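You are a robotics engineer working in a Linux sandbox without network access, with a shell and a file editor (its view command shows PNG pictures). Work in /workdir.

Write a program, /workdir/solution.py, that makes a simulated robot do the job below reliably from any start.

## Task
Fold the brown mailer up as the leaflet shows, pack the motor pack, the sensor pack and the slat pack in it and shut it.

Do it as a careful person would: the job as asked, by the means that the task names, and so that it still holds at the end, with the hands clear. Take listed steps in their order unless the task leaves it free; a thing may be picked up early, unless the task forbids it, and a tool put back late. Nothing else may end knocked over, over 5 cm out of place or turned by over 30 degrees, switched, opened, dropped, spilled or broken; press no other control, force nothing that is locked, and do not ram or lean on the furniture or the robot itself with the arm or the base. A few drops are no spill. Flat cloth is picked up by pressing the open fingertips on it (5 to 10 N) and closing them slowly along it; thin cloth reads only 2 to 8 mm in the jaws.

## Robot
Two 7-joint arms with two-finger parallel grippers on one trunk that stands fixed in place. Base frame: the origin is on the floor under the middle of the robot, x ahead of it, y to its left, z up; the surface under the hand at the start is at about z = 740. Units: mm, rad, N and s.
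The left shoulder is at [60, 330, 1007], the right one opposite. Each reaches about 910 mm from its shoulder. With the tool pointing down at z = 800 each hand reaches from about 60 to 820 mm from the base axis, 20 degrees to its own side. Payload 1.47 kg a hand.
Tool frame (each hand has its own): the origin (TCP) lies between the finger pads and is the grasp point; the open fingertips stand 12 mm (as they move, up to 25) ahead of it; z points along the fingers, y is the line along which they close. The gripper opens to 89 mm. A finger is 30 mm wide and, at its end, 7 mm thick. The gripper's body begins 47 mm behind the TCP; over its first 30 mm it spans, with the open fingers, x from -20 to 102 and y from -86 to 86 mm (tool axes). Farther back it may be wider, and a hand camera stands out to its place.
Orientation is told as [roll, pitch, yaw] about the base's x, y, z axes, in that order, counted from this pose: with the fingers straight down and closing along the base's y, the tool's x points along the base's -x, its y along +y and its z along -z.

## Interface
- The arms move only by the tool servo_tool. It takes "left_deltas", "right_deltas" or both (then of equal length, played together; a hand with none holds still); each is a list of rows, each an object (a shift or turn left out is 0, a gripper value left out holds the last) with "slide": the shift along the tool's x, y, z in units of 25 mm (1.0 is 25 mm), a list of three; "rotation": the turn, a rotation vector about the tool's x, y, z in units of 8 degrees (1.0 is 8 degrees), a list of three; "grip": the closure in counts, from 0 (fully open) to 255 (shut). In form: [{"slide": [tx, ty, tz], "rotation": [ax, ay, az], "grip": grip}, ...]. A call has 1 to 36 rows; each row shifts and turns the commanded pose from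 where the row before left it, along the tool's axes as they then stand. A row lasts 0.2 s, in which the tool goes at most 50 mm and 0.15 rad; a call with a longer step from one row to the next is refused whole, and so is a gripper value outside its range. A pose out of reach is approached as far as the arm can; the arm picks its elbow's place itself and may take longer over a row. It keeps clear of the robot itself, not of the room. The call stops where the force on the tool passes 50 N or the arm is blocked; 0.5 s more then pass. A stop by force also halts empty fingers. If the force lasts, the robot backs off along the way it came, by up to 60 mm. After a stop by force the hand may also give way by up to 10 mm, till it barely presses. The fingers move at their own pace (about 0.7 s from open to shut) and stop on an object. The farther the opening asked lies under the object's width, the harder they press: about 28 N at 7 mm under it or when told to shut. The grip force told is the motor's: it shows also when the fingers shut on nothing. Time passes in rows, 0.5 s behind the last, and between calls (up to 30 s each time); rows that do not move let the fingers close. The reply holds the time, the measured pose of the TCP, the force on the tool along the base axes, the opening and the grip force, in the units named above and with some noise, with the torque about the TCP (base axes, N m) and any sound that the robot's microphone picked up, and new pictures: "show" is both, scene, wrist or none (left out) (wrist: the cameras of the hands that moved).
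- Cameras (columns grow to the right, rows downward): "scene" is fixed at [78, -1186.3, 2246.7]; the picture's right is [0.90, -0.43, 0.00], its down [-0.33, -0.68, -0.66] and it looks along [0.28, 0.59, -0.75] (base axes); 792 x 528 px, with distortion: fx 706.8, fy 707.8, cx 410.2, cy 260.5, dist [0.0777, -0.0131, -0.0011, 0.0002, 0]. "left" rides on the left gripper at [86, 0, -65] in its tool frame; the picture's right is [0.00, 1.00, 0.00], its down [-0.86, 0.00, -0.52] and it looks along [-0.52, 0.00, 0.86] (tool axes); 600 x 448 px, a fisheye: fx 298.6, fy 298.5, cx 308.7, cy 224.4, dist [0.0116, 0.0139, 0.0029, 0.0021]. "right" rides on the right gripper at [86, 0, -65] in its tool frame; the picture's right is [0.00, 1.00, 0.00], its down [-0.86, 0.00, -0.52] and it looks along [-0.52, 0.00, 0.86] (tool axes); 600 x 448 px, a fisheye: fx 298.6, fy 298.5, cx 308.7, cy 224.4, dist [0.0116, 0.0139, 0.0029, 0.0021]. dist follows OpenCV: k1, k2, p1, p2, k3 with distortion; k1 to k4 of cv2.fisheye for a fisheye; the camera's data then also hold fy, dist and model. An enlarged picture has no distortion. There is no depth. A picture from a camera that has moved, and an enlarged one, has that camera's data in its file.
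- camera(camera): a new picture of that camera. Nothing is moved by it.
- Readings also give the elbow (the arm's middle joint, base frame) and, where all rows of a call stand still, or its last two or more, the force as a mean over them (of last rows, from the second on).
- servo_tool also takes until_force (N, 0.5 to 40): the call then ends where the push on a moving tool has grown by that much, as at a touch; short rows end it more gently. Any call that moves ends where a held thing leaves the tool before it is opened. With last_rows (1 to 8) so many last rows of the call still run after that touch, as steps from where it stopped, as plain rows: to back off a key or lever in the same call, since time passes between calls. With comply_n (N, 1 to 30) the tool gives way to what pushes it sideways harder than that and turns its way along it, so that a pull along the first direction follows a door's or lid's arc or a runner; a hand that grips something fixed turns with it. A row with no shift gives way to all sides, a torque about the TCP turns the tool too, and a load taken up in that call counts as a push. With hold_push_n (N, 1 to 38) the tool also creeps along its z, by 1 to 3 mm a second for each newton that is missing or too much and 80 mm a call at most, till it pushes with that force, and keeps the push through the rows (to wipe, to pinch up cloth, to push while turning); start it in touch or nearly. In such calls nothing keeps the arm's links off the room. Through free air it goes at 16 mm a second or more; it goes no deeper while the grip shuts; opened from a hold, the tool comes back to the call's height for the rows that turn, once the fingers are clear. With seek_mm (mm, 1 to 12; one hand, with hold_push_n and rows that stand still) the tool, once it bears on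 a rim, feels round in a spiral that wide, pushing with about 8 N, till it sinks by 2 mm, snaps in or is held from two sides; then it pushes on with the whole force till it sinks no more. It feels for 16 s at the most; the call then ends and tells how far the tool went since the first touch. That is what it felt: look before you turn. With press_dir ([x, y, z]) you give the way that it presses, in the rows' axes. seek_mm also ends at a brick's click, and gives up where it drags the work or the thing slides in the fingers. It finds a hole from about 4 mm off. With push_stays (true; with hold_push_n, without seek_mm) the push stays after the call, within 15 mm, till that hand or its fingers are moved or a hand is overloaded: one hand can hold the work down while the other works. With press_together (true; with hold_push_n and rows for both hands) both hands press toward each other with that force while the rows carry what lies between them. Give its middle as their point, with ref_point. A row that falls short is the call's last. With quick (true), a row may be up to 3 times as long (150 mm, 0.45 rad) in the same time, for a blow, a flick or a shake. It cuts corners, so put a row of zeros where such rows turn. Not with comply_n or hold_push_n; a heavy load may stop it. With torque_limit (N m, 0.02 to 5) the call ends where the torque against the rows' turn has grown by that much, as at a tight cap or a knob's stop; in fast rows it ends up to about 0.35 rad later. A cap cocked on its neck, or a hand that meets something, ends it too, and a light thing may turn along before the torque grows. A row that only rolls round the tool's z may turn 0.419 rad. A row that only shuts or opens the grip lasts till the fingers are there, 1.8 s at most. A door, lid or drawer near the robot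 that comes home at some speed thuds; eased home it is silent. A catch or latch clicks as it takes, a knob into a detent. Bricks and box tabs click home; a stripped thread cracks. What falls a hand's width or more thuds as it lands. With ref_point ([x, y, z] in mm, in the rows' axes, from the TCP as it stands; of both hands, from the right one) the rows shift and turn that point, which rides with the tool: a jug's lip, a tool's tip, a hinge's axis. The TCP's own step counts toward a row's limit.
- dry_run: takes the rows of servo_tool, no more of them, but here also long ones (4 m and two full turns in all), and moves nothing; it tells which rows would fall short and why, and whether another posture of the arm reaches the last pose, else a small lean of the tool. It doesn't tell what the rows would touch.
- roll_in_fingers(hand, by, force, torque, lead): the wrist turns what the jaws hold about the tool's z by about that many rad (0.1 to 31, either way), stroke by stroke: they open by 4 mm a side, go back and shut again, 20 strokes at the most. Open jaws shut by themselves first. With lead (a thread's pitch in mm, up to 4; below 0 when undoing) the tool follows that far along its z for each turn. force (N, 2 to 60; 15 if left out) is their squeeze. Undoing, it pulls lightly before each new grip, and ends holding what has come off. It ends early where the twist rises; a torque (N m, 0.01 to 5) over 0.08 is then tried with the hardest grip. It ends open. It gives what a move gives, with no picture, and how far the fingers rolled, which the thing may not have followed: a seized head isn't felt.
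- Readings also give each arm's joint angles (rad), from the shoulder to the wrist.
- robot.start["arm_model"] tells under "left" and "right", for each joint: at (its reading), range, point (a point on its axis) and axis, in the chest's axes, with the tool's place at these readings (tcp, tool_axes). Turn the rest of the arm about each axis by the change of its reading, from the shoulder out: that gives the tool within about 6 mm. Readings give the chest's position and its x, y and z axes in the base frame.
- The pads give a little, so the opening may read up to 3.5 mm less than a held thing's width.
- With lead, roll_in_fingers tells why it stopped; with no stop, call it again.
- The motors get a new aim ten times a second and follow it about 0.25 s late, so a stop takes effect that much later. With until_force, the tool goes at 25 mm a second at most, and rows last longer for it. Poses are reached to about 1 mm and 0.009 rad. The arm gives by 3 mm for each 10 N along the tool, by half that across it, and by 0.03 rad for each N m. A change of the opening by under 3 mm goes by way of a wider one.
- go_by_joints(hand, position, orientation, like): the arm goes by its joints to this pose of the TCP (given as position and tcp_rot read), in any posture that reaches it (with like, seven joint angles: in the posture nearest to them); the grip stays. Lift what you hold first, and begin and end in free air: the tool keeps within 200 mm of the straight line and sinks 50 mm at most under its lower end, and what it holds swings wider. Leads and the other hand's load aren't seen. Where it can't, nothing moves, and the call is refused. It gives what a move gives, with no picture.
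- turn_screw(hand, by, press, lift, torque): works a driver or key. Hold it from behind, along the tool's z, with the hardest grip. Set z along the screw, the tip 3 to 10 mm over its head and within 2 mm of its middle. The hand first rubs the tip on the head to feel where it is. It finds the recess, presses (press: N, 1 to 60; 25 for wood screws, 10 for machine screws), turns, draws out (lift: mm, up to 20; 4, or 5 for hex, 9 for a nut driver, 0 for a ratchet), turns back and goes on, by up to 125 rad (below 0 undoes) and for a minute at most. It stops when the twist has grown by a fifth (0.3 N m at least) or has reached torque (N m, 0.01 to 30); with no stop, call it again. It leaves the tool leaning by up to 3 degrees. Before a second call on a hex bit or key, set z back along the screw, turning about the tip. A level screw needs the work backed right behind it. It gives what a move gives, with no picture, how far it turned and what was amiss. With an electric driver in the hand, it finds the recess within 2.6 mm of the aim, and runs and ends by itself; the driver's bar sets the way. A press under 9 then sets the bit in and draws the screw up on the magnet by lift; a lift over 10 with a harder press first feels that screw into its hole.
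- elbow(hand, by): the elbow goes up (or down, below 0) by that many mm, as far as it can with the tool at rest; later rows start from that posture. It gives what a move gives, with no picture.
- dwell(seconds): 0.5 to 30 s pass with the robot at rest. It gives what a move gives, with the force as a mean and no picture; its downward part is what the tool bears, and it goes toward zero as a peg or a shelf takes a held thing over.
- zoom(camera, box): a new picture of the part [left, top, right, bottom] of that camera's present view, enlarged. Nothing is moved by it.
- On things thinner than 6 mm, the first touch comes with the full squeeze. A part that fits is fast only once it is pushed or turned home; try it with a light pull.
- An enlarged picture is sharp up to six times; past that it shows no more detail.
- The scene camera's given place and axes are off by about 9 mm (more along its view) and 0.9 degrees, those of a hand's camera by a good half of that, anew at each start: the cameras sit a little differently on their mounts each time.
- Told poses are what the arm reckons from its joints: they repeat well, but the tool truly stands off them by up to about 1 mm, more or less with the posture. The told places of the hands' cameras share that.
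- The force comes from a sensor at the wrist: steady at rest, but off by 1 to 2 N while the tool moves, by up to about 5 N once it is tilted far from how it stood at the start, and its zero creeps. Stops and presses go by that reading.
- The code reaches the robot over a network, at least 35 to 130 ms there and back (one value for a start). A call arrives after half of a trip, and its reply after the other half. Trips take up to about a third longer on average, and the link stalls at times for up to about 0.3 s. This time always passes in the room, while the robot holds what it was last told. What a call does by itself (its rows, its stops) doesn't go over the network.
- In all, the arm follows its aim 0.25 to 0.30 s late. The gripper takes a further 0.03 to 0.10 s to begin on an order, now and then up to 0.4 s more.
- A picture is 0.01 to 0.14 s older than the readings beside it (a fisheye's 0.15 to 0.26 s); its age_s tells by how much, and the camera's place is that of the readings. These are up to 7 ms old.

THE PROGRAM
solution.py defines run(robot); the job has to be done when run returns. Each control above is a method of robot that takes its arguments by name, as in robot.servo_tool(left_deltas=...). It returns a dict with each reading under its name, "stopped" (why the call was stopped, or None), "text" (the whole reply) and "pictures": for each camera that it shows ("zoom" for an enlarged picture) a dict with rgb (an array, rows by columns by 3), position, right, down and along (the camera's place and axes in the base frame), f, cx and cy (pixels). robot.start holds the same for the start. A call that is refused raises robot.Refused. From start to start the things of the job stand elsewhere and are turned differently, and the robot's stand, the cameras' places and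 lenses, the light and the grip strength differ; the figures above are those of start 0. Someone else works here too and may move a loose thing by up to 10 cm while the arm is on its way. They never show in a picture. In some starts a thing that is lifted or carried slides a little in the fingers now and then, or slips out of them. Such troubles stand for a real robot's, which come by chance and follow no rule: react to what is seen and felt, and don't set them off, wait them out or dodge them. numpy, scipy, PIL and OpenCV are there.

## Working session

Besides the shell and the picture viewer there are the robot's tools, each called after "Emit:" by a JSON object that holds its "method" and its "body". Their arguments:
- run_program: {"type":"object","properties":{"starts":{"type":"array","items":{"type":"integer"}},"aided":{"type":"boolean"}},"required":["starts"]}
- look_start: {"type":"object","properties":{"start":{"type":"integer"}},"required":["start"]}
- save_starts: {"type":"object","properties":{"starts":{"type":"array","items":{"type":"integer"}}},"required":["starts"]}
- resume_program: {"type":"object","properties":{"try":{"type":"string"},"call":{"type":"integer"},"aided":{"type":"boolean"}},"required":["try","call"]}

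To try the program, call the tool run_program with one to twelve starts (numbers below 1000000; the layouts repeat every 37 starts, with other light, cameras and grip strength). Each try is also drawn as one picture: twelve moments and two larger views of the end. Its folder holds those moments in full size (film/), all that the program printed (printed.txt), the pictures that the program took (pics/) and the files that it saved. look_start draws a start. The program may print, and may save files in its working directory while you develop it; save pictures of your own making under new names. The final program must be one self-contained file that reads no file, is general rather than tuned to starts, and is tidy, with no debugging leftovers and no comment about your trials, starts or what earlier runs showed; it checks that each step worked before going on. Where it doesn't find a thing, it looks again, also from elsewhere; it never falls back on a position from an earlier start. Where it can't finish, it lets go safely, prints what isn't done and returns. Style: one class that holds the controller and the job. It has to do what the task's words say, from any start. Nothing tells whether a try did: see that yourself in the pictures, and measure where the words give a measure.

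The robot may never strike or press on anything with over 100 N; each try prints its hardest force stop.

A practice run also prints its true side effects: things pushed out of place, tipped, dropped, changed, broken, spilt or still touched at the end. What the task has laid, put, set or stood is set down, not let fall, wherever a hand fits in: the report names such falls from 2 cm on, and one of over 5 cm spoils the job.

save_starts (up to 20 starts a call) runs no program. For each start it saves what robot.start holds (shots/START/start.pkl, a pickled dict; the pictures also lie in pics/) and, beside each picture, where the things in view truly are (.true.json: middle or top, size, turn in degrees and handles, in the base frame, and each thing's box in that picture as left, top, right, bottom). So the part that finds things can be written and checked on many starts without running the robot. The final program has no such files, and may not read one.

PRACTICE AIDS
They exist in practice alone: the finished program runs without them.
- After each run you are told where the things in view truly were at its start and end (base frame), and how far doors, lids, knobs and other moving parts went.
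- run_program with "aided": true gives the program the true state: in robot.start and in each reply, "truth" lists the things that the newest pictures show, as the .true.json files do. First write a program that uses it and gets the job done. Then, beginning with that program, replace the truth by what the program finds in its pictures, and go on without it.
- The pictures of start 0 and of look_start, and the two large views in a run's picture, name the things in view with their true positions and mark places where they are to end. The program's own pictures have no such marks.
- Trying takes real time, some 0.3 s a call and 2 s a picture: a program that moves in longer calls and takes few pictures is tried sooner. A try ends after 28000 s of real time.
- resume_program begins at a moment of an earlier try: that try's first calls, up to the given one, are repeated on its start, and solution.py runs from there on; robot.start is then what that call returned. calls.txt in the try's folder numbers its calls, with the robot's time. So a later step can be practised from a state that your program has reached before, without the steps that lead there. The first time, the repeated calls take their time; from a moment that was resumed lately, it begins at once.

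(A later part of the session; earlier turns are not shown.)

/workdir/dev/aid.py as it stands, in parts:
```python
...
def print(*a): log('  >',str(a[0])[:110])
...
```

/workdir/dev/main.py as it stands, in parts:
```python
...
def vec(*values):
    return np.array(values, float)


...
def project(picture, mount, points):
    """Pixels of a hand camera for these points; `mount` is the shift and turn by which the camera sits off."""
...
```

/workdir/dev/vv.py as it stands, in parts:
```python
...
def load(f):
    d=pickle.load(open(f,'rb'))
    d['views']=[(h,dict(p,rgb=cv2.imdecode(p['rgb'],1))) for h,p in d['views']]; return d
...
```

```bash
cd /workdir && sed -n 860,1290p dev/main.py
```

```text
            self.survey(hands=["left"])
        raise RuntimeError("the box could not be slid along the table")

    # ---- ears and side walls ----

    def push_ears(self, side):
        hand = HANDS[side]
        path = self.sweep(vec(85, 57, 26), X, -Y, [(-25, 38, 40, 5, 0), (30, 38, 40, 0, 0), (90, 36, 38, -10, -15),
                                                   (120, 36, 25, -18, -45), (158, 40, 8, -20, -75)], side, 10.0)
        self.fly(hand, self.at(vec(200, -20, 120), self.attitude(30, 0, 0), side=side),
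                 self.shifted(path[0], vec(60 * side, 0, 40)), path[0])
        self.move(hand, *path)
        self.wait(4)
        self.move(hand, *path[:9:-1], self.shifted(path[10], vec(45 * side, -10, 50)))
        path = self.sweep(vec(85, -57, 22), X, Y, [(-25, 36, 8, 0, 0), (90, 36, 8, 0, -20), (158, 40, 0, 0, -20)],
                          side, 10.0)
        self.fly(hand, self.shifted(path[0], vec(40 * side, 0, 55)), self.shifted(path[0], 50 * Z), path[0])
        self.move(hand, *path)
        self.wait(4)
        self.move(hand, *path[:8:-1], self.shifted(path[9], vec(10 * side, 0, 60)))

    def fold_ears(self, side):
        outcomes = [{("front ear", side): front, ("back ear", side): back} for front in (92, 0) for back in (88, 0)]
        self.achieve(lambda: self.push_ears(side), *outcomes, hands=[HANDS[side]])

    def nudge_back_wall(self):
        path = self.sweep(vec(112, 54, HALF_CARD), Y, Z, [(55, 125, 40, 0, 0), (96, 125, 40, 0, 0)])
        out = vec(70, 0, 20)
        self.fly("left", self.at(vec(200, 0, 140), self.attitude(30, 0, 0)), self.shifted(path[0], out), path[0])
        self.move("left", *path)
        self.move("left", *path[:1:-1], self.shifted(path[2], out), speed=50.0)

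    def take_ears(self):
        """Pinches the tips of both right ears and rolls on them, which draws the back wall upright."""
        def grip(y, z, lean, opening=0.0):
            R = self.attitude(0, lean, -90)
            return self.at(vec(85, y, z) + 9 * R[:, 2], R, opening)

        self.fly("left", self.at(vec(200, 0, 140), self.attitude(20, 0, -30)),
                 grip(-15, 110, -26, 44.0), grip(2.5, 41, -26, 44.0))
        self.pinch_card("left", 1)
        self.move("left", grip(0.5, 27, -26), *[grip(0.5, 27, lean) for lean in range(-26, -7, 2)], speed=15.0)
        self.move("left", grip(0.5, 35, -8), speed=15.0)
        self.resync("left")

    def hold_walls_upright(self):
        """Sees to it that the left hand keeps front and back wall upright by their right ears."""
        for _ in range(4):
            if self.pinches("left", 1) and self.folds["back wall"] + self.folds["lid"] > 86:
                return
            if not self.pinches("right", 1):
                self.let_go(1)
                self.survey({"back wall": 78, "front wall": 82})
                self.stand_by(-1)
            with self.guarded("left"):
                if not self.pinches("right", 1):
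                    self.take_front_wall()
                self.nudge_back_wall()
                self.take_ears()
            self.let_go(-1)
            self.survey({"back wall": 86, "front wall": 88}, hands=["right"])
        raise RuntimeError("the back wall does not stay upright")

    def turn_ears_in(self):
        self.turn_round()
        self.fold_ears(1)
        self.hold_walls_upright()
        self.fold_ears(-1)

    def raise_side_wall(self, side):
        """Tilts the box to get under a side flap, stands that up and breaks the crease along the wall's top."""
        hand, holder, hinge = HANDS[side], HANDS[-side], vec(88.3, -4, HALF_CARD)
        up = (self.edge_sweep(hinge, X, 127, 1, [(14, 25, 0, 180), (45, 38, 0, 180)], side)
              + self.sweep(hinge, X, Z, [(52, 108, 38, 0, 180), (90, 83, 38, -8, 180)], side))
        over = self.sweep(hinge + 61 * Z, Z, -X, [(0, 22, 38, -8, 180), (50, 26, 38, -8, 180), (108, 36, 36, -8, 180)],
                          side, 12.0)
        start, level, frame = self.shifted(up[0], 22 * side * X), self.aim[holder], turn(Z * self.yaw)
        edge, tilt = self.origin - 215 * side * frame @ X, turn(-5 * side * frame @ Y)
        self.fly(hand, self.at(vec(200, -20, 125), self.attitude(10, 0, -90), side=side), self.above(start, 150))
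        if self.folds.get(("outer wall", side), 0) < 20:
            self.move(holder, level._replace(p=edge + tilt @ (level.p - edge), R=tilt @ level.R), speed=30.0)
        try:
            self.fly(hand, start)
            self.move(hand, up[0], speed=50.0)
        finally:
            self.move(holder, level, speed=30.0)
        if not self.pinches(holder):
            raise RuntimeError("the mailer slipped out of the jaws")
        self.move(hand, *up, speed=80.0)
        self.move(hand, *over, speed=30.0)
        self.wait(8)
        self.move(hand, *over[::-1], *up[:7:-1], self.shifted(up[8], vec(30 * side, 0, 10)))

    def jaws(self, outer, lean, opening, side):
        """Jaws across a side wall, with the tip of the outer pad at this x and z."""
        tip = vec(outer[0], -2, outer[1]) + opening / 2 * vec(-cos(lean), 0, sin(lean))
        return self.at(tip, turn(Y * lean) @ self.attitude(0, -6, -90), opening, side)

    def roll_inner_wall(self, side):
        """One finger keeps the side wall upright while the other rolls the inner wall down over the ears."""
        hand = HANDS[side]
        up = [self.jaws(outer, 45, 86.0, side) for outer in [(190, 90), (140, 38), (126, 35), (110, 47), (90, 53)]]
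        over = []
        for fold, height in [(60, 53), (85, 47), (105, 40), (125, 33), (140, 28), (152, 24)]:
            inner = (vec(88.3, 62.4) + 6.7 * vec(-sin(min(fold, 90)), cos(min(fold, 90)))
                     + 45 * vec(-sin(fold), cos(fold)) + HALF_CARD * vec(cos(fold), sin(fold)))
            span = (inner - (90, height)) * (-1, 1)
            over.append(self.jaws((90, height), heading(span), np.linalg.norm(span), side))
        self.fly(hand, self.above(up[0], 190), up[0])
        self.move(hand, *up, speed=60.0)
        for pose in over + [self.jaws((91, 25), -3, 23.0, side)]:
            self.play({hand: [row._replace(opening=pose.opening) for row in self.steps(hand, [pose], 60.0)]})
        rocking = zip((81, 81, 82, 83, 84, 85, 85, 85, 85, 85, 85), (-3, -3, -1, 1, 3, 5, 7, 9, 9, 4, 0))
        self.move(hand, *[self.jaws((x, 24.5), lean, 0.0, side) for x, lean in rocking])
        self.grip(hand, 36.0)

    def seat_tabs(self, side, newtons):
        hand, top = HANDS[side], self.at(vec(85, -8, 64), self.attitude(0, -8, -90), side=side)
        self.fly(hand, self.shifted(top, 50 * Z), self.shifted(top, 8 * Z))
        self.touch(hand, -30 * Z, newtons)
        self.rise(hand, 150)

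    def fold_side_wall(self, side, hold):
        """Raises a side wall and rolls it over the ears till its tabs are in their slots; the other hand holds."""
        hands = [HANDS[side]]
        flat, unbroken, raised, sprung, hooked, locked = [
            {("outer wall", side): outer, ("wall top", side): top, ("inner wall", side): inner}
            for outer, top, inner in ((0, 0, 0), (45, 14, 2), (50, 54, 5), (50, 58, 46), (90, 80, 100), (90, 91, 89))]

        def stand_up():
            hold()
            self.raise_side_wall(side)

        def lock():
            hold()
            self.clicks = 0
            self.roll_inner_wall(side)
            if self.survey(hooked, sprung, raised, hands=hands):
                for newtons in (27, 33, 38):
                    self.seat_tabs(side, newtons)
                    if self.clicks >= 2:
                        return

        self.achieve(stand_up, raised, unbroken, flat, hands=hands)
        self.achieve(lock, locked, sprung, raised, hands=hands)
        self.folds.update({**locked, "back wall": 90})
        self.springy.discard("back wall")

    def fold_side_walls(self):
        self.fold_side_wall(-1, self.hold_walls_upright)
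        self.hold_side_wall(-1)
        self.let_go(1)
        self.survey(hands=["left"])
        self.fold_side_wall(1, partial(self.hold_side_wall, -1))

    # ---- the packs ----

    def find_packs(self, names):
        """The stations of these packs, for which the left hand looks from one place after another."""
        found = {name: vec(0, 0, 0, 0) for name in names}
        for spot, camera in (((110, -130), 0), ((100, -80), 90), ((100, -330), -90), ((250, -400), 0), ((60, 80), 0)):
            view, = self.look({"left": self.upright("left", self.room + spot, 290, camera)})
            for name in names:
                found[name] = max(found[name], self.find_pack(view, name, self.room + (100, -150), 400), key=tuple)
            if min(match for match, *_ in found.values()) > 0.09:
                break
        for name, (match, *_) in found.items():
            if match < 0.04:
                raise RuntimeError(f"the {name} is nowhere to be seen")
        return {name: place[1:] for name, place in found.items()}

    def pack_grip(self, name, station, lengthwise):
        """The pose of the left hand with its open jaws round a pack."""
        size, height = PACKS[name][0][lengthwise], PACKS[name][0][2]
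        outward = station[:2] - self.shoulder["left"][:2]
        ahead = heading(outward) + (0 if np.linalg.norm(outward) < 560 else -75)
        camera = ahead + wrap(station[2] + (0 if lengthwise else 90) - ahead, 180)
        R = turn(Z * camera) @ self.attitude(PACK_LEAN, 0, 0)
        return Pose(vec(*station[:2], TABLE + height - 9.5) - tip_ahead(size) * R[:, 2], R, min(size + 14, OPEN))

    def finger_room(self, name, stations, lengthwise):
        """How far the open fingers stay from the other packs when they take this one."""
        grip = self.pack_grip(name, stations[name], lengthwise)
        fingers = np.array([(x, side * (grip.opening / 2 + y), 24) for side in (-1, 1)
                            for x, y in ((-16, 0), (-16, 6), (-8, 13), (0, 13), (8, 13), (16, 6), (16, 0))])
        room = 10.0
        for other in stations.keys() - {name}:
            local = (grip.p + fingers @ grip.R.T - (*stations[other][:2], 0)) @ turn(Z * stations[other][2])
            room = min(room, (abs(local[:, :2]) - vec(*PACKS[other][0][:2]) / 2).max(axis=1).min())
        return room

    def pick(self, name, station, lengthwise=False):
        """Takes a pack after a close look at it."""
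        for back, height in ((0, 120), (55, 150), (0, 190), (90, 130)):
            grip = self.pack_grip(name, station, lengthwise)
            self.fly("left", self.above(Pose(grip.p - back * grip.R[:, 0], grip.R, OPEN), height))
            self.wait(0.5)
            match, *seen = self.find_pack(self.view("left"), name, station, 130)
            if match > 0.06:
                moved, station = np.hypot(*(seen - station)[:2]), vec(*seen)
                if moved < 25:
                    break
        else:
            raise RuntimeError(f"the {name} is no longer there")
        grip, size = self.pack_grip(name, station, lengthwise), PACKS[name][0][lengthwise]
        self.fly("left", self.shifted(grip, 60 * Z), self.shifted(grip, 24 * Z))
        if self.touch("left", -24 * Z, 6.0) or abs(self.grip("left", size - 9) - size + 1.5) > 4:
            raise RuntimeError(f"the jaws did not close on the {name}")

    def set_down(self, name, pose, gap, way):
        """Carries the held pack this way to a pose, lowers it till it stands and opens by this gap a side."""
        held, start = self.measured("left").opening, self.aim["left"]
        self.fly("left", self.shifted(start, 42 * Z), *[stop._replace(opening=start.opening) for stop in way],
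                 *[self.shifted(pose, lift * Z)._replace(opening=start.opening) for lift in (way[-1].p[2] - pose.p[2], 30)])
        if self.measured("left").opening < held - 4:
            raise RuntimeError(f"the {name} slipped out of the jaws")
        self.touch("left", -38 * Z)
        if self.aim["left"].p[2] > pose.p[2] + 6:
            self.touch("left", (pose.p - self.aim["left"].p - 8) * Z, 5.0)
        self.grip("left", held + 2 * gap)
        self.rise("left", 130)

    def park_packs(self):
        """Clears the packs off the part of the table on which the mailer is folded."""
        for _ in range(10):
            stations = self.find_packs(PACKS)
            waiting = [name for name in PACKS if stations[name][1] < self.room[1] + PARKING[name][1] - 45]
            if not waiting:
                return
            _, name, lengthwise = max(
                (self.finger_room(name, stations, lengthwise) - 5 * lengthwise - 100 * (name == "motor pack"),
                 name, lengthwise) for name in waiting for lengthwise in (False, True))
            with self.guarded("left"):
                self.pick(name, stations[name], lengthwise)
                place = self.pack_grip(name, vec(*(self.room + PARKING[name]), 90), lengthwise)
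                self.set_down(name, place, 7.0, [self.shifted(place, 42 * Z)])
        raise RuntimeError("the packs could not be moved out of the way")

    def packs_inside(self):
        """The x in the mailer's frame of each pack that is seen to lie in it."""
        self.survey()
        places = {}
        for name in PACKS:
            match, x, y, _ = max((self.find_pack(view, name, self.station, 420, 2 * HALF_CARD) for view in self.views),
                                 key=tuple)
            spot = (vec(x, y, TABLE) - self.origin) @ turn(Z * self.yaw)
            if match > 0.04 and abs(spot[0]) < 80 and abs(spot[1]) < 50:
                places[name] = spot[0]
        return places

    def put_in(self, name, x):
        """Puts a pack in the box at this x; where it lies too near the box to be taken, the box is slid away first."""
        width, _, height = PACKS[name][0]
        station = self.find_packs([name])[name]
        offset = (station - self.station)[:2]
        if np.linalg.norm(offset) < 168:
            self.slide_box(station[1] + (195 if offset[1] < -90 else -195), (-600, -160))
            self.survey()
        place = self.at(vec(x, 4, height - 6.5), self.attitude(0, -PACK_LEAN, -90), width)
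        self.pick(name, station)
        beside = self.shifted(place, vec(np.sign(station[1] - self.station[1]) * 200 - x, -20, 0))
        self.set_down(name, place, 2.5, [self.shifted(beside, 88 * Z), self.shifted(place, vec(0, -14, 88))])
        self.stand_by(1)

    def push_aside(self, name, x, side):
        """Pushes a pack in the box from this x towards a side wall, leaving room for the lid's wing."""
        width, _, height = PACKS[name][0]
        start, end = [self.at(vec(face - 6, 4, height - 2), self.attitude(0, -PACK_LEAN, -90), side=side)
                      for face in (side * x - width / 2 - 6, 64 - width)]
        self.stand_by(1)
        self.fly("left", self.shifted(self.above(start, 120), -14 * Y), self.shifted(start, 14 * Z))
        if not self.touch("left", -14 * Z):
            self.move("left", end, self.shifted(end, -5 * side * X), speed=30.0)
        self.rise("left", 130)
        self.stand_by(1)

    def fill_box(self):
        """Puts the sensor pack on the left, the slat pack on the right and the motor pack between them."""
        sides = {"sensor pack": -1, "slat pack": 1}
        pushes = 0
        for _ in range(16):
            places = self.packs_inside()
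            missing = [name for name in PACKS if name not in places]
            if not missing:
                return
            faces = {name: side * places[name] - PACKS[name][0][0] / 2 for name, side in sides.items() if name in places}
            short = [name for name, face in faces.items() if face + PACKS[name][0][0] < 59]
            with self.guarded("left"):
                if short and pushes < 2 * len(places):
                    pushes += 1
                    self.push_aside(short[-1], places[short[-1]], sides[short[-1]])
                elif missing[0] in sides:
                    self.put_in(missing[0], 25 * sides[missing[0]])
                else:
                    self.put_in(missing[0], (faces["slat pack"] - faces["sensor pack"]) / 2)
        raise RuntimeError(f"the {missing[0]} could not be put in")

    # ---- the lid ----

    def push_wing(self, side):
        hand = HANDS[side]
        path = self.sweep(vec(77.2, 54, 98), X, -Y, [(-30, 36, 25, 20, 0), (30, 36, 25, 14, 0), (90, 36, 25, -12, -15),
                                                     (130, 36, 22, -22, -50), (166, 38, 14, -27, -76)], side, 10.0)
        self.hold_side_wall(-side)
        self.fly(hand, self.shifted(path[0], vec(70 * side, 0, 30)), path[0])
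        self.move(hand, *path)
        self.wait(6)
        self.move(hand, *path[:11:-1], self.shifted(path[12], vec(50 * side, -10, 30)))
        self.stand_by(side)
        self.let_go(-side)

    @staticmethod
    def flap_point(lid, flap, radius):
        """A point on the outside of the tuck flap at these fold angles of lid and flap."""
        both = lid + flap
        return (vec(0, 54, 62.6) + 104.2 * vec(0, -sin(lid), cos(lid))
                + radius * vec(0, -sin(both), cos(both)) + HALF_CARD * vec(0, cos(both), sin(both)))

    def back_up(self):
        """Sets the right hand's open fingers against the back wall, so that the box can neither slide nor tip."""
        stop = self.at(vec(0, 68, 44), self.attitude(0, 36, 90), 70.0)
        if apart(stop, self.aim["right"]) > 90:
            self.fly("right", *[self.shifted(stop, shift) for shift in (vec(-200, 40, 90), vec(0, 40, 30), 15 * Y)])
        self.move("right", self.shifted(stop, -3 * Y), speed=30.0)
        self.station = self.station - 3 * turn(Z * self.yaw) @ Y

    def crease_flap(self):
        """Bears on the tuck flap's edge and draws it forward."""
        self.back_up()
        path = [self.at(vec(0, y, z), self.attitude(0, 0, -90)) for y, z in
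                [(55, 228), (55, 219), (42, 216), (28, 211), (24, 202), (14, 196), (2, 185), (-6, 172), (-9, 158)]]
        self.fly("left", self.shifted(path[0], vec(120, 0, 25)), self.shifted(path[0], 25 * Z), path[0])
        self.move("left", *path[1:4], speed=30.0)
        self.move("left", *path[4:5], speed=30.0)
        self.move("left", *path[5:], speed=40.0)
        self.rise("left", 260)

    def crease_lid(self):
        """Bears on the crease between lid and flap and draws it forward."""
        self.back_up()
        path = [self.at(self.flap_point(lid, 90 - lid, 3) - depth * Z, self.attitude(0, 0, -90))
                for lid, depth in blend([(0, 11), (22, 11), (40, 8), (54, 7)], 5.0)]
        self.fly("left", self.above(path[0], 260), self.shifted(path[0], 25 * Z))
        self.move("left", path[0], speed=30.0)
        self.move("left", *path[1:5], speed=30.0)
        self.move("left", *path[5:], speed=40.0)
        self.rise("left", 230)

    def tuck_in(self):
        """One finger bears the lid down while the other leads the flap in behind the front wall."""
        self.back_up()
        span, path = 58.0, []
        for lid, flap in blend([(29, 52), (32, 70), (36, 90), (42, 110), (50, 118), (58, 117), (70, 107), (86, 90)], 2.0):
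            radius = min(42, span * cos(lid) / sin(flap))
            path.append(self.at(self.flap_point(lid, flap, radius) + span / 2 * Y, self.attitude(0, 0, 180), span))
        self.fly("left", self.shifted(path[0], 50 * Z))
        self.move("left", *path, speed=40.0)
        self.touch("left", -8 * Z, 5.0)
        self.wait(15)
        self.move("left", self.shifted(self.aim["left"], vec(0, -4, 12)), speed=20.0)

    def press_lid(self):
        """Presses the lid's front edge home and keeps it there till the creases have set."""
        edge = self.at(vec(0, -36, 64), self.attitude(0, 0, 180))
        self.fly("left", self.shifted(edge, 110 * Z), self.shifted(edge, vec(0, 5, 45)))
        self.move("left", self.shifted(edge, 12 * Z), speed=40.0)
        self.press("left", 14.0, [self.aim["left"]] * 20)
        self.wait(22)
        self.rise("left", 90)

    def lid_angle(self):
        """The fold angle of the nearly shut lid, seen almost edge-on from behind the box."""
        self.fly("right", self.at(vec(0, 92, 92), self.attitude(0, 36, 90), OPEN))
        self.wait(0.5)
        view = self.view("right")
        return min(range(72, 95), key=lambda lid: self.mismatch([view], self.station, {"lid": lid, "flap": 180 - lid}))

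    def fold_wings_and_flap(self):
        for side in (1, -1):
            self.achieve(partial(self.push_wing, side), *[{("wing", side): angle} for angle in (97, 70, 0)])
        self.achieve(self.crease_flap, {"flap": 46}, {"flap": 8}, hands=["left"])

    def shut_lid(self):
        self.achieve(self.crease_lid, {"lid": 28}, {"lid": 3}, hands=["left"])
        outcomes = [{"lid": lid, "flap": flap} for lid, flap in ((82, 96), (52, 70), (28, 60))]
        for _ in range(4):
            if self.folds["lid"] < 66:
                self.achieve(self.tuck_in, *outcomes, hands=["left"])
            with self.guarded("left"):
                self.press_lid()
            if self.survey(*outcomes, hands=["left"]) and self.lid_angle() > 87:
                return
        raise RuntimeError("the lid does not stay shut")

    # ---- the job ----

    def tasks(self):
        return [("find the mailer", self.look_round),
                ("clear the packs out of the way", self.park_packs),
                ("raise the front and back wall", self.raise_walls),
                ("turn the ears in", self.turn_ears_in),
                ("raise and lock the side walls", self.fold_side_walls),
                ("slide the box to the packs", self.slide_box),
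                ("pack the three packs", self.fill_box),
                ("fold the lid's wings and flap", self.fold_wings_and_flap),
                ("shut the lid", self.shut_lid)]

    def run(self):
        tasks = self.tasks()
        try:
            while tasks:
                tasks[0][1]()
                tasks.pop(0)
            print("The mailer is folded, packed and shut.")
        except (RuntimeError, self.robot.Refused) as trouble:
            print(f"Stopped because {trouble}. Not done: {', '.join(name for name, _ in tasks)}.")
            for hand in BOTH:
                self.back_off(hand)
        for hand in BOTH:
            with suppress(RuntimeError, self.robot.Refused):
                self.rise(hand, max(self.aim[hand].p[2] - TABLE, 240))


def run(robot):
    MailerJob(robot).run()
```

```bash
cd /workdir && cat dev/aid.py && cat dev/t1.py dev/mk.sh dev/rs.py dev/odd.py dev/ed.py
```

```text
import builtins, pickle, sys, traceback
np.set_printoptions(precision=1,suppress=True,linewidth=200)
def log(*a):
    with open('log.txt','a') as f: builtins.print(*a,file=f)
def print(*a): log('  >',str(a[0])[:110])
SHORT={'front wall':'fw','back wall':'bw','lid':'l','flap':'tf'}
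for _s,_n in((1,'r'),(-1,'l')):
    SHORT.update({(k,_s):_n+v for k,v in{'front ear':'fe','back ear':'be','wing':'lw','outer wall':'ow','wall top':'wt','inner wall':'iw'}.items()})
def caller():
    f=sys._getframe(2)
    while f.f_code.co_name in('play','move','fly','press','rise','together','touch','look','send','survey','achieve','grip'):
        if f.f_code.co_name=='achieve': return SHORT[list(f.f_locals['goal'])[0]]
        f=f.f_back
    return f.f_code.co_name
def ints(v): return ','.join('%.0f'%x for x in np.round(v)+0)
class Tap:
    def __init__(s,r): s.r=r; s.start=r.start; s.Refused=r.Refused; s.T={}; s.n=0; s.aided='truth' in r.start; s.eat(r.start)
    def eat(s,rep):
        s.clock=rep.get('clock',s.__dict__.get('clock',0))
        for t in rep.get('truth',[]) if rep.get('pictures') else []: s.T[t['name'].replace('brown mailer ','')]=dict(t,at=s.clock)
    def __getattr__(s,k):
        def f(**a):
            s.n+=1
            try: rep=getattr(s.r,k)(**a)
            except s.Refused as x: log('  refused',k,str(x)[:150]); raise
            s.eat(rep)
            for l in rep['text'].split('\n'):
                if 'heard' in l: log('   ',s.clock,l[:100])
            return rep
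        return f
class Aid(MailerJob):
    loud=20; nsur=0; terse=False
    def __init__(s,r): super().__init__(Tap(r)); s.seen={}; s.fits=[]
    def send(s,paths,**o):
        t=super().send(paths,**o)
        for h,p in paths.items():
            m=s.measured(h); F=turn(Z*s.yaw).T; q=s.reply[h+'_joint angles']
            extra=[l for l in s.reply['text'].split('\n') if not l.startswith(('clock','left_','right_','chest','stops so far','heard')) and 'joints allow' not in l]
            extra=[l[:130] for l in extra if not ('until_force' in o and 'limit' not in l)]
            e=F@(m.p-p[-1].p)
            odd=abs(q[6])>2.97 or abs(q[0])>2.7 or extra or (not o and (np.linalg.norm(s.force(h))>s.loud or np.linalg.norm(e)>s.loud))
            if 'left the tool' in str(t): log(' ',caller(),h[0],'#%d'%s.robot.n,'lost',t[11:30],s.reply['left_opening'],s.reply['right_opening'])
            elif odd: log(' ',caller(),h[0],'#%d'%s.robot.n,'e',ints(e),'F',ints(F@s.force(h)),'q',vec(*q)[[0,2,6]],*extra)
        return t
    def force(s,h): return vec(*s.reply[h+'_ft_force'])
    def lid_angle(s):
        r=super().lid_angle(); log('  lid seen',r); s.keep('lidcheck',[s.view('right')],guess=s.station,folds=dict(s.folds)); return r
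    def angles(s,age=1e9): return {''.join(w[0] for w in n.split()):t['now'] for n,t in s.robot.T.items() if 'now' in t and t['at']>s.robot.clock-age}
    def changes(s):
        A=s.angles(); c={n:a for n,a in sorted(A.items()) if abs(a-s.seen.get(n,0))>(1 if n in('fw','bw') else 2.5)}; s.seen.update(c)
        return ' '.join('%s=%.0f'%i for i in c.items())
    def true_station(s):
        m=s.robot.T['brown mailer']; T={n:t for n,t in s.robot.T.items() if t['at']>m['at']-3}
        L={'front wall':(0,-54),'back wall':(0,54),'left outer wall':(-88.3,0),'right outer wall':(88.3,0)}
        a=[(0,0)]+[L[n] for n in L if n in T]; b=[m['centre'][:2]]+[T[n]['pivot'][:2] for n in L if n in T]
        a=np.array(a)@[1,1j]; b=np.array(b)@[1,1j]
        r=np.sum((b-b.mean())*np.conj(a-a.mean()))+3000*np.exp(1j*np.radians(m['yaw'])); r/=abs(r); o=b.mean()-r*a.mean()
        return vec(o.real,o.imag,np.degrees(np.angle(r)))
    def note(s,cam='scene'):
        s.robot.camera(camera=cam)
        if s.robot.T: log('  .',sys._getframe(1).f_code.co_name,s.reply['clock'],ints(s.true_station()),s.robot.T['brown mailer']['tilt'],s.changes())
    def view(s,hand,picture=None):
        v=super().view(hand,picture); v.picture['reply']={k:x for k,x in s.reply.items() if k not in('pictures','truth','text','arm_model')}
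        return v
    def state(s): return dict(n=s.robot.n,**{k:getattr(s,k) for k in('mount','room','station','folds','springy')},aim={h:tuple(p) for h,p in s.aim.items()})
    def keep(s,kind,views,**d):
        V=[(v.hand,dict(v.picture,rgb=cv2.imencode('.png',v.picture['rgb'])[1])) for v in views]
        pickle.dump(dict(d,views=V,state=s.state(),T=s.robot.T,true=s.true_station() if s.robot.T else None,angles=s.angles(3)),open('v%03d_%s.pkl'%(s.robot.n,kind),'wb'))
    def find_mailer(s,*a):
        r=super().find_mailer(*a); s.fits.append(r); return r
    def survey(s,*a,**k):
        s.fits=[]; before=dict(guess=s.station,folds=dict(s.folds),outcomes=a); r=None; who=caller()
        try: r=super().survey(*a,**k); return r
        finally:
            if s.robot.T and a: s.robot.camera(camera='scene')
            s.keep(who,s.views,**before); head='%s #%d %s m%s'%(who[:9],s.robot.n,'' if r else 'MISS',ints([100*f[2] for f in s.fits]))
            names=[n for n in s.folds if n in('back wall','lid') or a and n in a[0]]
            if not s.robot.T: log(head,ints(s.station),*['%s=%.0f'%(SHORT[n],s.folds[n]) for n in names])
            else:
                t=s.true_station(); e=s.station-t; e[2]=wrap(e[2]); A=s.angles(3)
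                bad=' '.join('%s:%.0f'%(SHORT[n],s.folds[n]) for n in names if abs(s.folds[n]-A.get(SHORT[n],s.folds[n]))>(2 if n in('back wall','lid') else 6))
                log(head,ints(t),'tilt%d'%s.robot.T['brown mailer']['tilt']*(s.robot.T['brown mailer']['tilt']>1),'e '+ints(e) if np.linalg.norm(e*(1,1,2))>2.8 else '',s.changes(),'| '+bad if bad else '')
    def find_pack(s,view,name,middle,reach,*a):
        r=super().find_pack(view,name,middle,reach,*a); t=s.robot.T.get(name)
        if t and not a:
            e=np.r_[r[1:3]-t['centre'][:2],wrap(r[3]-t['yaw'],180)]
            if r[0]<.07 or abs(e).max()>(4 if reach<200 else 8): log('  pack',name,reach,'%.3f'%r[0],ints(e),ints(t['centre']),t['tilt']); s.keep('pack'+name[:2],[view],name=name,middle=middle,reach=reach)
        if a: s.matches.append(r[0])
        return r
    def packs_inside(s):
        s.matches=[]; r=super().packs_inside(); T=s.robot.T
        if T: t=s.true_station()
        log('   in',ints(list(r.values())),'match',ints(100*vec(*s.matches)),*['|'+ints([*(vec(*T[n]['centre'])-vec(*t[:2],740))@turn(Z*t[2]),wrap(T[n]['yaw']-t[2],180)]) for n in PACKS if T])
        return r
    def go(s,*code):
        for c in code or [f.__name__+'()' for _,f in s.tasks()]:
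            try: eval('s.'+c)
            except Exception as x:
                log('FAIL',c,s.reply['clock'],repr(x)[:200],[t.name+':%d'%t.lineno for t in traceback.extract_tb(x.__traceback__)][2:]); s.note(); return
            pickle.dump(dict(state=s.state()),open('v%03d_end.pkl'%s.robot.n,'wb'))
            if c.startswith(('look','park')): log(c,'#%d'%s.robot.n,'room',ints(s.room))
        log('END',s.reply['clock'],s.changes())
def run(robot):
    Aid(robot).go()
cd /workdir; cat dev/main.py dev/aid.py dev/$1.py > solution.py; python3 -m py_compile solution.py; date
"""rs.py (run call 'code;code;...')... [extra python file] -> solution.py resuming after those calls; 'name+' = that task and the rest"""
import sys,pickle,os,glob,numpy as np
A=sys.argv[1:]; extra=open(A.pop()).read() if len(A)%3 else 'class A(Aid): pass\n'
D=[(pickle.load(open(glob.glob(f'/workdir/runs/{run}/v{int(call):03d}_*.pkl')[0],'rb'))['state'],code) for run,call,code in zip(A[::3],A[1::3],A[2::3])]
open('/workdir/dev/t2.py','w').write(extra+f'''
def run(robot):
    j=A(robot); d,code=min(pickle.loads({pickle.dumps(D)!r}),key=lambda d:sum(np.linalg.norm(d[0]['aim'][h][0]-j.aim[h].p) for h in BOTH))
    j.robot.n=d.pop('n'); j.__dict__.update(d); j.aim={{h:Pose(*p) for h,p in j.aim.items()}}
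    C=code.split(';'); N=[f.__name__ for _,f in j.tasks()]
    if C[-1][-1]=='+': C=C[:-1]+[n+'()' for n in N[N.index(C[-1][:-1]):]]
    j.go(*C)
''')
os.system('sh /workdir/dev/mk.sh t2')
"only the odd lines of the newest run's logs"
import glob,re,sys,os,time
n=sys.argv[1] if sys.argv[1:] else sorted(os.listdir('/workdir/runs'))[-1][:3]
for d in sorted(glob.glob(f'/workdir/runs/{n}_*')):
    if not os.path.exists(d+'/log.txt'): print(d[14:],open(d+'/printed.txt').read().strip()[:600]); continue
    L=open(d+'/log.txt').read().splitlines(); print(d[14:],'clicks',sum(l.count('click') for l in L)); ins=[l for l in L if l.startswith('   in')]
    for l in L:
        m=re.search(r' m(\d+)',l); e=re.search(r' e (-?\d+),(-?\d+),(-?\d+)',l)
        if (re.search('MISS|>|FAIL|END|thud|tilt|refused| q \[|lid seen|  pack ',l) or m and int(m[1])>9 or e and max(abs(int(x)) for x in e.groups())>4 or ins and l is ins[-1]): print('  ',re.sub(' +',' ',l)[:170])
print(time.ctime())
import atexit
F='/workdir/dev/main.py'; s=open(F).read()
def rep(a,b):
    global s
    assert s.count(a)==1,(s.count(a),a)
    s=s.replace(a,b)
def fn(name,b):
    "replace a whole method or function"
    global s
    import re
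    m=re.search(r'^( *)def %s\(.*?(?=^\1(?:def |@|# ----|class |[A-Z_]+ = )|\Z)'%name,s,re.S|re.M); s=s[:m.start()]+(b.strip('\n')+'\n\n' if b else '')+s[m.end():]
def done(): open(F,'w').write(s)
```

```bash
cd /workdir && cut -c1-260 runs/055_start375/log.txt | tail -32; echo ------; cut -c1-260 runs/055_start373/log.txt | tail -32
```

```text
  > Drawing back: the mailer slipped out of the jaws.
low #277  m16,23,21,17,18,20,14,14,21 426,137,98  e 14,-36,-4 bw=76 fw=82 rbe=87 | bw:94 l:-10 low:62 lwt:55
hold_wall #285  m14 426,137,98  e 2,1,1 liw=-8 llw=25 | l:0
hold_wall #306  m30,13 425,138,99  e -22,58,-175 bw=92 fw=88 rbe=90 | bw:85 l:12
  roll_inner_wall r #307 e 271,-19,76 F 0,1,1 q [0.5 0.6 0.4] right hand out of reach, approached as far as the arm can: row 15 (row 15: the arm would meet the other arm; short by 13.0 mm and 
  > Drawing back: a move ended early (out of reach).
low #320 MISS m34,23,20,19,21,21,12,10,12 425,138,99  e 7,-53,0  | l:2
  roll_inner_wall r #327 e 3,-3,16 F -5,7,27 q [0.7 0.  0.5]
  roll_inner_wall r #328 lost row 1 (right hand): 3.2 30.8
lock #336 MISS m11,10,9 426,141,99  e -3,1,2  | bw:103 l:-10
low #340 MISS m16,8,7 426,141,99  e -3,-7,1  | bw:104 l:-10
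  roll_inner_wall r #345 e 2,-5,16 F -4,4,25 q [ 0.9 -0.2  0.2]
  roll_inner_wall r #346 e 5,-6,19 F -2,4,29 q [ 1.  -0.3  0.4]
  roll_inner_wall r #347 e 8,-7,24 F -2,7,36 q [ 1.  -0.3  0.4]
  roll_inner_wall r #348 e 9,-7,28 F -3,8,41 q [ 1.1 -0.3  0.5]
  roll_inner_wall r #349 e 10,-7,26 F -1,6,39 q [ 1.1 -0.3  0.5]
  roll_inner_wall r #350 e 8,-8,26 F -4,6,40 q [ 1.1 -0.3  0.4]
  roll_inner_wall r #351 e 1,-10,24 F -11,6,39 q [ 1.1 -0.3  0.4]
lock #355 MISS m24,11,10 426,141,99  e -4,-6,1 bw=91 l=-2 | bw:103 l:-17
low #359 MISS m21,11,10 426,141,99  e -3,-6,1  | bw:103 l:-17
hold_wall #367  m7 426,141,99   liw=-51 llw=49 low=50 lwt=57 | l:-5
hold_wall #385  m11 425,140,99  e -2,-7,1 bw=92 fw=87 l=1 | bw:98 l:-6
  roll_inner_wall r #391 e -6,-7,11 F -10,-2,18 q [ 1.3 -0.7  0.2]
  roll_inner_wall r #392 e -6,-8,14 F -12,-1,24 q [ 1.4 -0.7  0.2]
  roll_inner_wall r #393 e -5,-8,17 F -13,1,28 q [ 1.4 -0.7  0.3]
  roll_inner_wall r #394 e -2,-8,17 F -8,-1,28 q [ 1.4 -0.7  0.3]
  roll_inner_wall r #395 e 6,-9,21 F 1,-3,30 q [ 1.4 -0.7  0.2]
  roll_inner_wall r #396 e 0,-7,16 F -5,-3,25 q [ 1.4 -0.7  0.2]
lock #401 MISS m18,11,11 425,140,99   bw=90 fw=85 lfe=89 | bw:93 l:-6
low #405 MISS m18,10,11 425,140,99    | bw:93 l:-6
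FAIL fold_side_walls() 820.1 RuntimeError('a fold does not stay') ['fold_side_walls:1009', 'fold_side_wall:1004', 'achieve:559']
  . go 820.1 425,140,99 0 
------
look_round() #18 room 356,290
  > Drawing back: the jaws did not close on the slat pack.
park_packs() #70 room 356,290
lay_blank #74  m2 611,-179,-92    
lay_blank #82  m2 447,-129,-93    
lay_blank #90  m2 434,-129,-91    
raise_wal #107  m2,14 436,-127,-92    
bw #120  m3,11,39 437,-128,-92    
fw #135  m4,9,11,7 443,-131,-95    
slide #146  m2 456,-113,90   bw=75 fw=88 | bw:72 l:3
rfe #158  m3,5,3,5 456,-113,90   rbe=86 rfe=92 | l:3
hold_wall #172  m3 456,-111,90   bw=89 rbe=90 
lfe #184  m4,5,4,5 457,-111,90   lbe=92 lfe=91 
low #197  m4,5,24 457,-111,90    
lock #212  m4,7,7 457,-111,90   liw=100 lwt=80 | l:3
    520.9 heard: click, click
low #219  m4,7,7 457,-111,90   liw=91 lwt=88 | bw:86 l:4
fold_side #228  m3 457,-112,90   lbe=90 low=90 rbe=86 | l:-2
row #241  m3,4,23 457,-112,90   rfe=89 | l:-2
  lock l #253 e -117,9,-106 F 2,-2,3 q [ 0.9 -0.3  0.6] stopped in row 7 (right hand): the force on the tool passed its limit at 50 N (the readings are from after the stop); the commande
  > Drawing back: a move ended early (stopped in row 7 (right hand): the force on the tool passed its limit at 50 
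lock #257 MISS m16,4,5 459,-106,90 tilt2 e -2,3,0 fw=87 lwt=91 rbe=83 rfe=81 | l:-3
row #261 MISS m15,4,4 459,-106,90 tilt2   | l:-2
lock #277 MISS m10,4,4 459,-107,90  e -1,-3,1 rfe=88 | l:-3
row #281 MISS m10,4,4 459,-107,90  e -1,-2,1 rbe=86 | l:-3
lock #296 MISS m10,3,4 459,-107,90  e -1,-3,1  | l:-3
row #300 MISS m10,4,4 459,-107,90  e -1,-2,1  | l:-3
lock #316 MISS m10,4,4 459,-107,90  e -2,-3,0 lwt=88 | l:-3
row #320 MISS m10,4,4 459,-107,90  e -1,-3,1  | l:-4
FAIL fold_side_walls() 689.2 RuntimeError('a fold does not stay') ['fold_side_walls:1013', 'fold_side_wall:1004', 'achieve:559']
  . go 689.2 459,-107,90 1 
```

```bash
cd /workdir && cat dev/vv.py; ls runs/055_start373 runs/055_start373/film | head -80; sed -n 228,262p runs/055_start373/calls.txt | cut -c1-200
```

```text
import pickle,sys,cv2,numpy as np
def load(f):
    d=pickle.load(open(f,'rb'))
    d['views']=[(h,dict(p,rgb=cv2.imdecode(p['rgb'],1))) for h,p in d['views']]; return d
if __name__=='__main__':
    ims=[p['rgb'] for f in sys.argv[1:] for h,p in load(f)['views']]
    ims+=[ims[0]*0]*(len(ims)%2)
    cv2.imwrite('/workdir/pics/a.png',np.vstack([np.hstack(ims[i:i+2]) for i in range(0,len(ims),2)])[...,::-1])
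runs/055_start373:
calls.txt
film
film.png
log.txt
pics
printed.txt
solution.py
v018_end.pkl
v070_end.pkl
v074_lay_blank.pkl
v082_lay_blank.pkl
v090_lay_blank.pkl
v107_raise_walls.pkl
v120_bw.pkl
v135_end.pkl
v135_fw.pkl
v146_slide.pkl
v158_rfe.pkl
v172_hold_walls_upright.pkl
v184_end.pkl
v184_lfe.pkl
v197_low.pkl
v212_lock.pkl
v219_low.pkl
v228_fold_side_walls.pkl
v241_row.pkl
v257_lock.pkl
v261_row.pkl
v277_lock.pkl
v281_row.pkl
v296_lock.pkl
v300_row.pkl
v316_lock.pkl
v320_row.pkl

runs/055_start373/film:
00_0s.png
01_40s.png
02_78s.png
03_136s.png
04_196s.png
05_274s.png
06_380s.png
07_480s.png
08_576s.png
09_633s.png
10_687s.png
11_690s.png
228 538.5 s camera
229 542.9 s servo_tool
230 544.3 s servo_tool
231 545.7 s servo_tool
232 547.0 s servo_tool
233 548.2 s servo_tool
234 551.9 s servo_tool
235 556.1 s servo_tool
236 564.8 s dwell
237 569.5 s servo_tool
238 573.7 s servo_tool
239 574.8 s dwell
240 575.0 s camera
241 575.7 s camera
242 578.1 s servo_tool
243 581.5 s servo_tool
244 583.1 s servo_tool
245 584.9 s servo_tool
246 586.0 s servo_tool
247 586.8 s servo_tool
248 588.5 s servo_tool
249 589.4 s servo_tool
250 590.2 s servo_tool
251 593.1 s servo_tool
252 594.0 s servo_tool
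253 595.9 s servo_tool
254 597.7 s servo_tool
255 598.8 s dwell
256 599.0 s camera
257 599.7 s camera
258 601.2 s servo_tool
259 602.3 s dwell
260 602.5 s camera
261 603.2 s camera
262 605.6 s servo_tool
```

```bash
cd /workdir && cut -c1-260 runs/055_start375/log.txt | head -36
```

```text
look_round() #18 room 356,290
  > Drawing back: the jaws did not close on the motor pack.
park_packs() #70 room 356,290
lay_blank #74  m2 568,-222,-99    
lay_blank #83  m2 445,-131,-93    
lay_blank #91  m2 433,-130,-92    
raise_wal #108  m2,12 435,-128,-92   l=4 
bw #121  m3,12,37 436,-128,-92    
fw #136  m3,9,11,7 442,-131,-96    
slide #147  m3 456,-115,90   bw=72 fw=87 | bw:70 l:6
rfe #159  m2,5,3,5 456,-115,90   rbe=87 rfe=92 | l:6
hold_wall #173  m3 456,-115,90   bw=92 rbe=90 | l:7
lfe #185  m3,5,3,5 456,-115,90   lbe=92 lfe=92 
  raise_side_wall r #192 lost row 18 (left hand): 0.0 0.0
  > Drawing back: the mailer slipped out of the jaws.
low #197 MISS m12,5,20 444,-10,93  e 4,-2,-1 bw=75 fw=82 liw=-5 llw=4 low=44 rbe=87 | bw:79 l:-2
hold_wall #205  m2 444,-10,94    
hold_wall #223  m3 445,-9,93   bw=92 fw=88 rbe=90 | l:2
  raise_side_wall r #229 lost row 17 (left hand): 0.0 0.0
  > Drawing back: the mailer slipped out of the jaws.
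low #234 MISS m14,5,17 438,61,95  e 4,-2,-1 bw=79 fw=82 rbe=87 | bw:82 l:-2
hold_wall #242  m3 438,61,95    
hold_wall #260  m4 438,60,96   bw=92 fw=88 rbe=90 | l:2
  raise_side_wall r #266 lost row 18 (left hand): 0.0 0.0
  > Drawing back: the mailer slipped out of the jaws.
low #277  m16,23,21,17,18,20,14,14,21 426,137,98  e 14,-36,-4 bw=76 fw=82 rbe=87 | bw:94 l:-10 low:62 lwt:55
hold_wall #285  m14 426,137,98  e 2,1,1 liw=-8 llw=25 | l:0
hold_wall #306  m30,13 425,138,99  e -22,58,-175 bw=92 fw=88 rbe=90 | bw:85 l:12
  roll_inner_wall r #307 e 271,-19,76 F 0,1,1 q [0.5 0.6 0.4] right hand out of reach, approached as far as the arm can: row 15 (row 15: the arm would meet the other arm; short by 13.0 mm and 
  > Drawing back: a move ended early (out of reach).
low #320 MISS m34,23,20,19,21,21,12,10,12 425,138,99  e 7,-53,0  | l:2
  roll_inner_wall r #327 e 3,-3,16 F -5,7,27 q [0.7 0.  0.5]
  roll_inner_wall r #328 lost row 1 (right hand): 3.2 30.8
lock #336 MISS m11,10,9 426,141,99  e -3,1,2  | bw:103 l:-10
low #340 MISS m16,8,7 426,141,99  e -3,-7,1  | bw:104 l:-10
  roll_inner_wall r #345 e 2,-5,16 F -4,4,25 q [ 0.9 -0.2  0.2]
```

```bash
cd /workdir && cat > dev/crop.py <<'E'
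"crop.py pkl... -> enlarged crops round the mailer"
import sys,cv2,numpy as np
sys.path.insert(0,'/workdir/dev')
from vv import load
import main as M
ims=[]
for f in sys.argv[1:]:
    d=load(f); st=d['true'] if d.get('true') is not None else d['state']['station']
    for h,p in d['views']:
        c=M.project(p,d['state']['mount'][h],M.vec(st[0],st[1],775)).astype(int)
        im=cv2.copyMakeBorder(p['rgb'],200,200,200,200,0)[c[1]+200-90:c[1]+200+90,c[0]+200-120:c[0]+200+120]
        ims.append(cv2.resize(im,None,fx=2.6,fy=2.6,interpolation=cv2.INTER_CUBIC))
    print(f[-16:],{k:round(v) for k,v in d['angles'].items()})
ims+=[ims[0]*0]*(len(ims)%2)
cv2.imwrite('/workdir/pics/a.png',np.vstack([np.hstack(ims[i:i+2]) for i in range(0,len(ims),2)])[...,::-1])
E
python3 dev/crop.py runs/055_start373/v228* runs/055_start373/v241* runs/055_start373/v257* runs/055_start373/v277*
```

```text
d_side_walls.pkl {'rfe': 90, 'fw': 88, 'liw': 92, 'low': 90, 'lwt': 88, 'rbe': 86, 'lbe': 90, 'bw': 88, 'llw': 0, 'tf': 1, 'l': 1}
373/v241_row.pkl {'rfe': 89, 'fw': 88, 'liw': 92, 'low': 90, 'lwt': 88, 'rbe': 86, 'lbe': 90, 'bw': 88, 'llw': 0, 'tf': 1, 'l': 1}
73/v257_lock.pkl {'rfe': 81, 'fw': 87, 'liw': 90, 'low': 90, 'lwt': 91, 'rbe': 83, 'rlw': 1, 'bw': 88, 'llw': 0, 'tf': 1, 'l': 0}
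73/v277_lock.pkl {'rfe': 88, 'fw': 87, 'lfe': 90, 'liw': 90, 'low': 90, 'lwt': 91, 'lbe': 90, 'bw': 88, 'llw': 0, 'tf': 1, 'l': 0}
```

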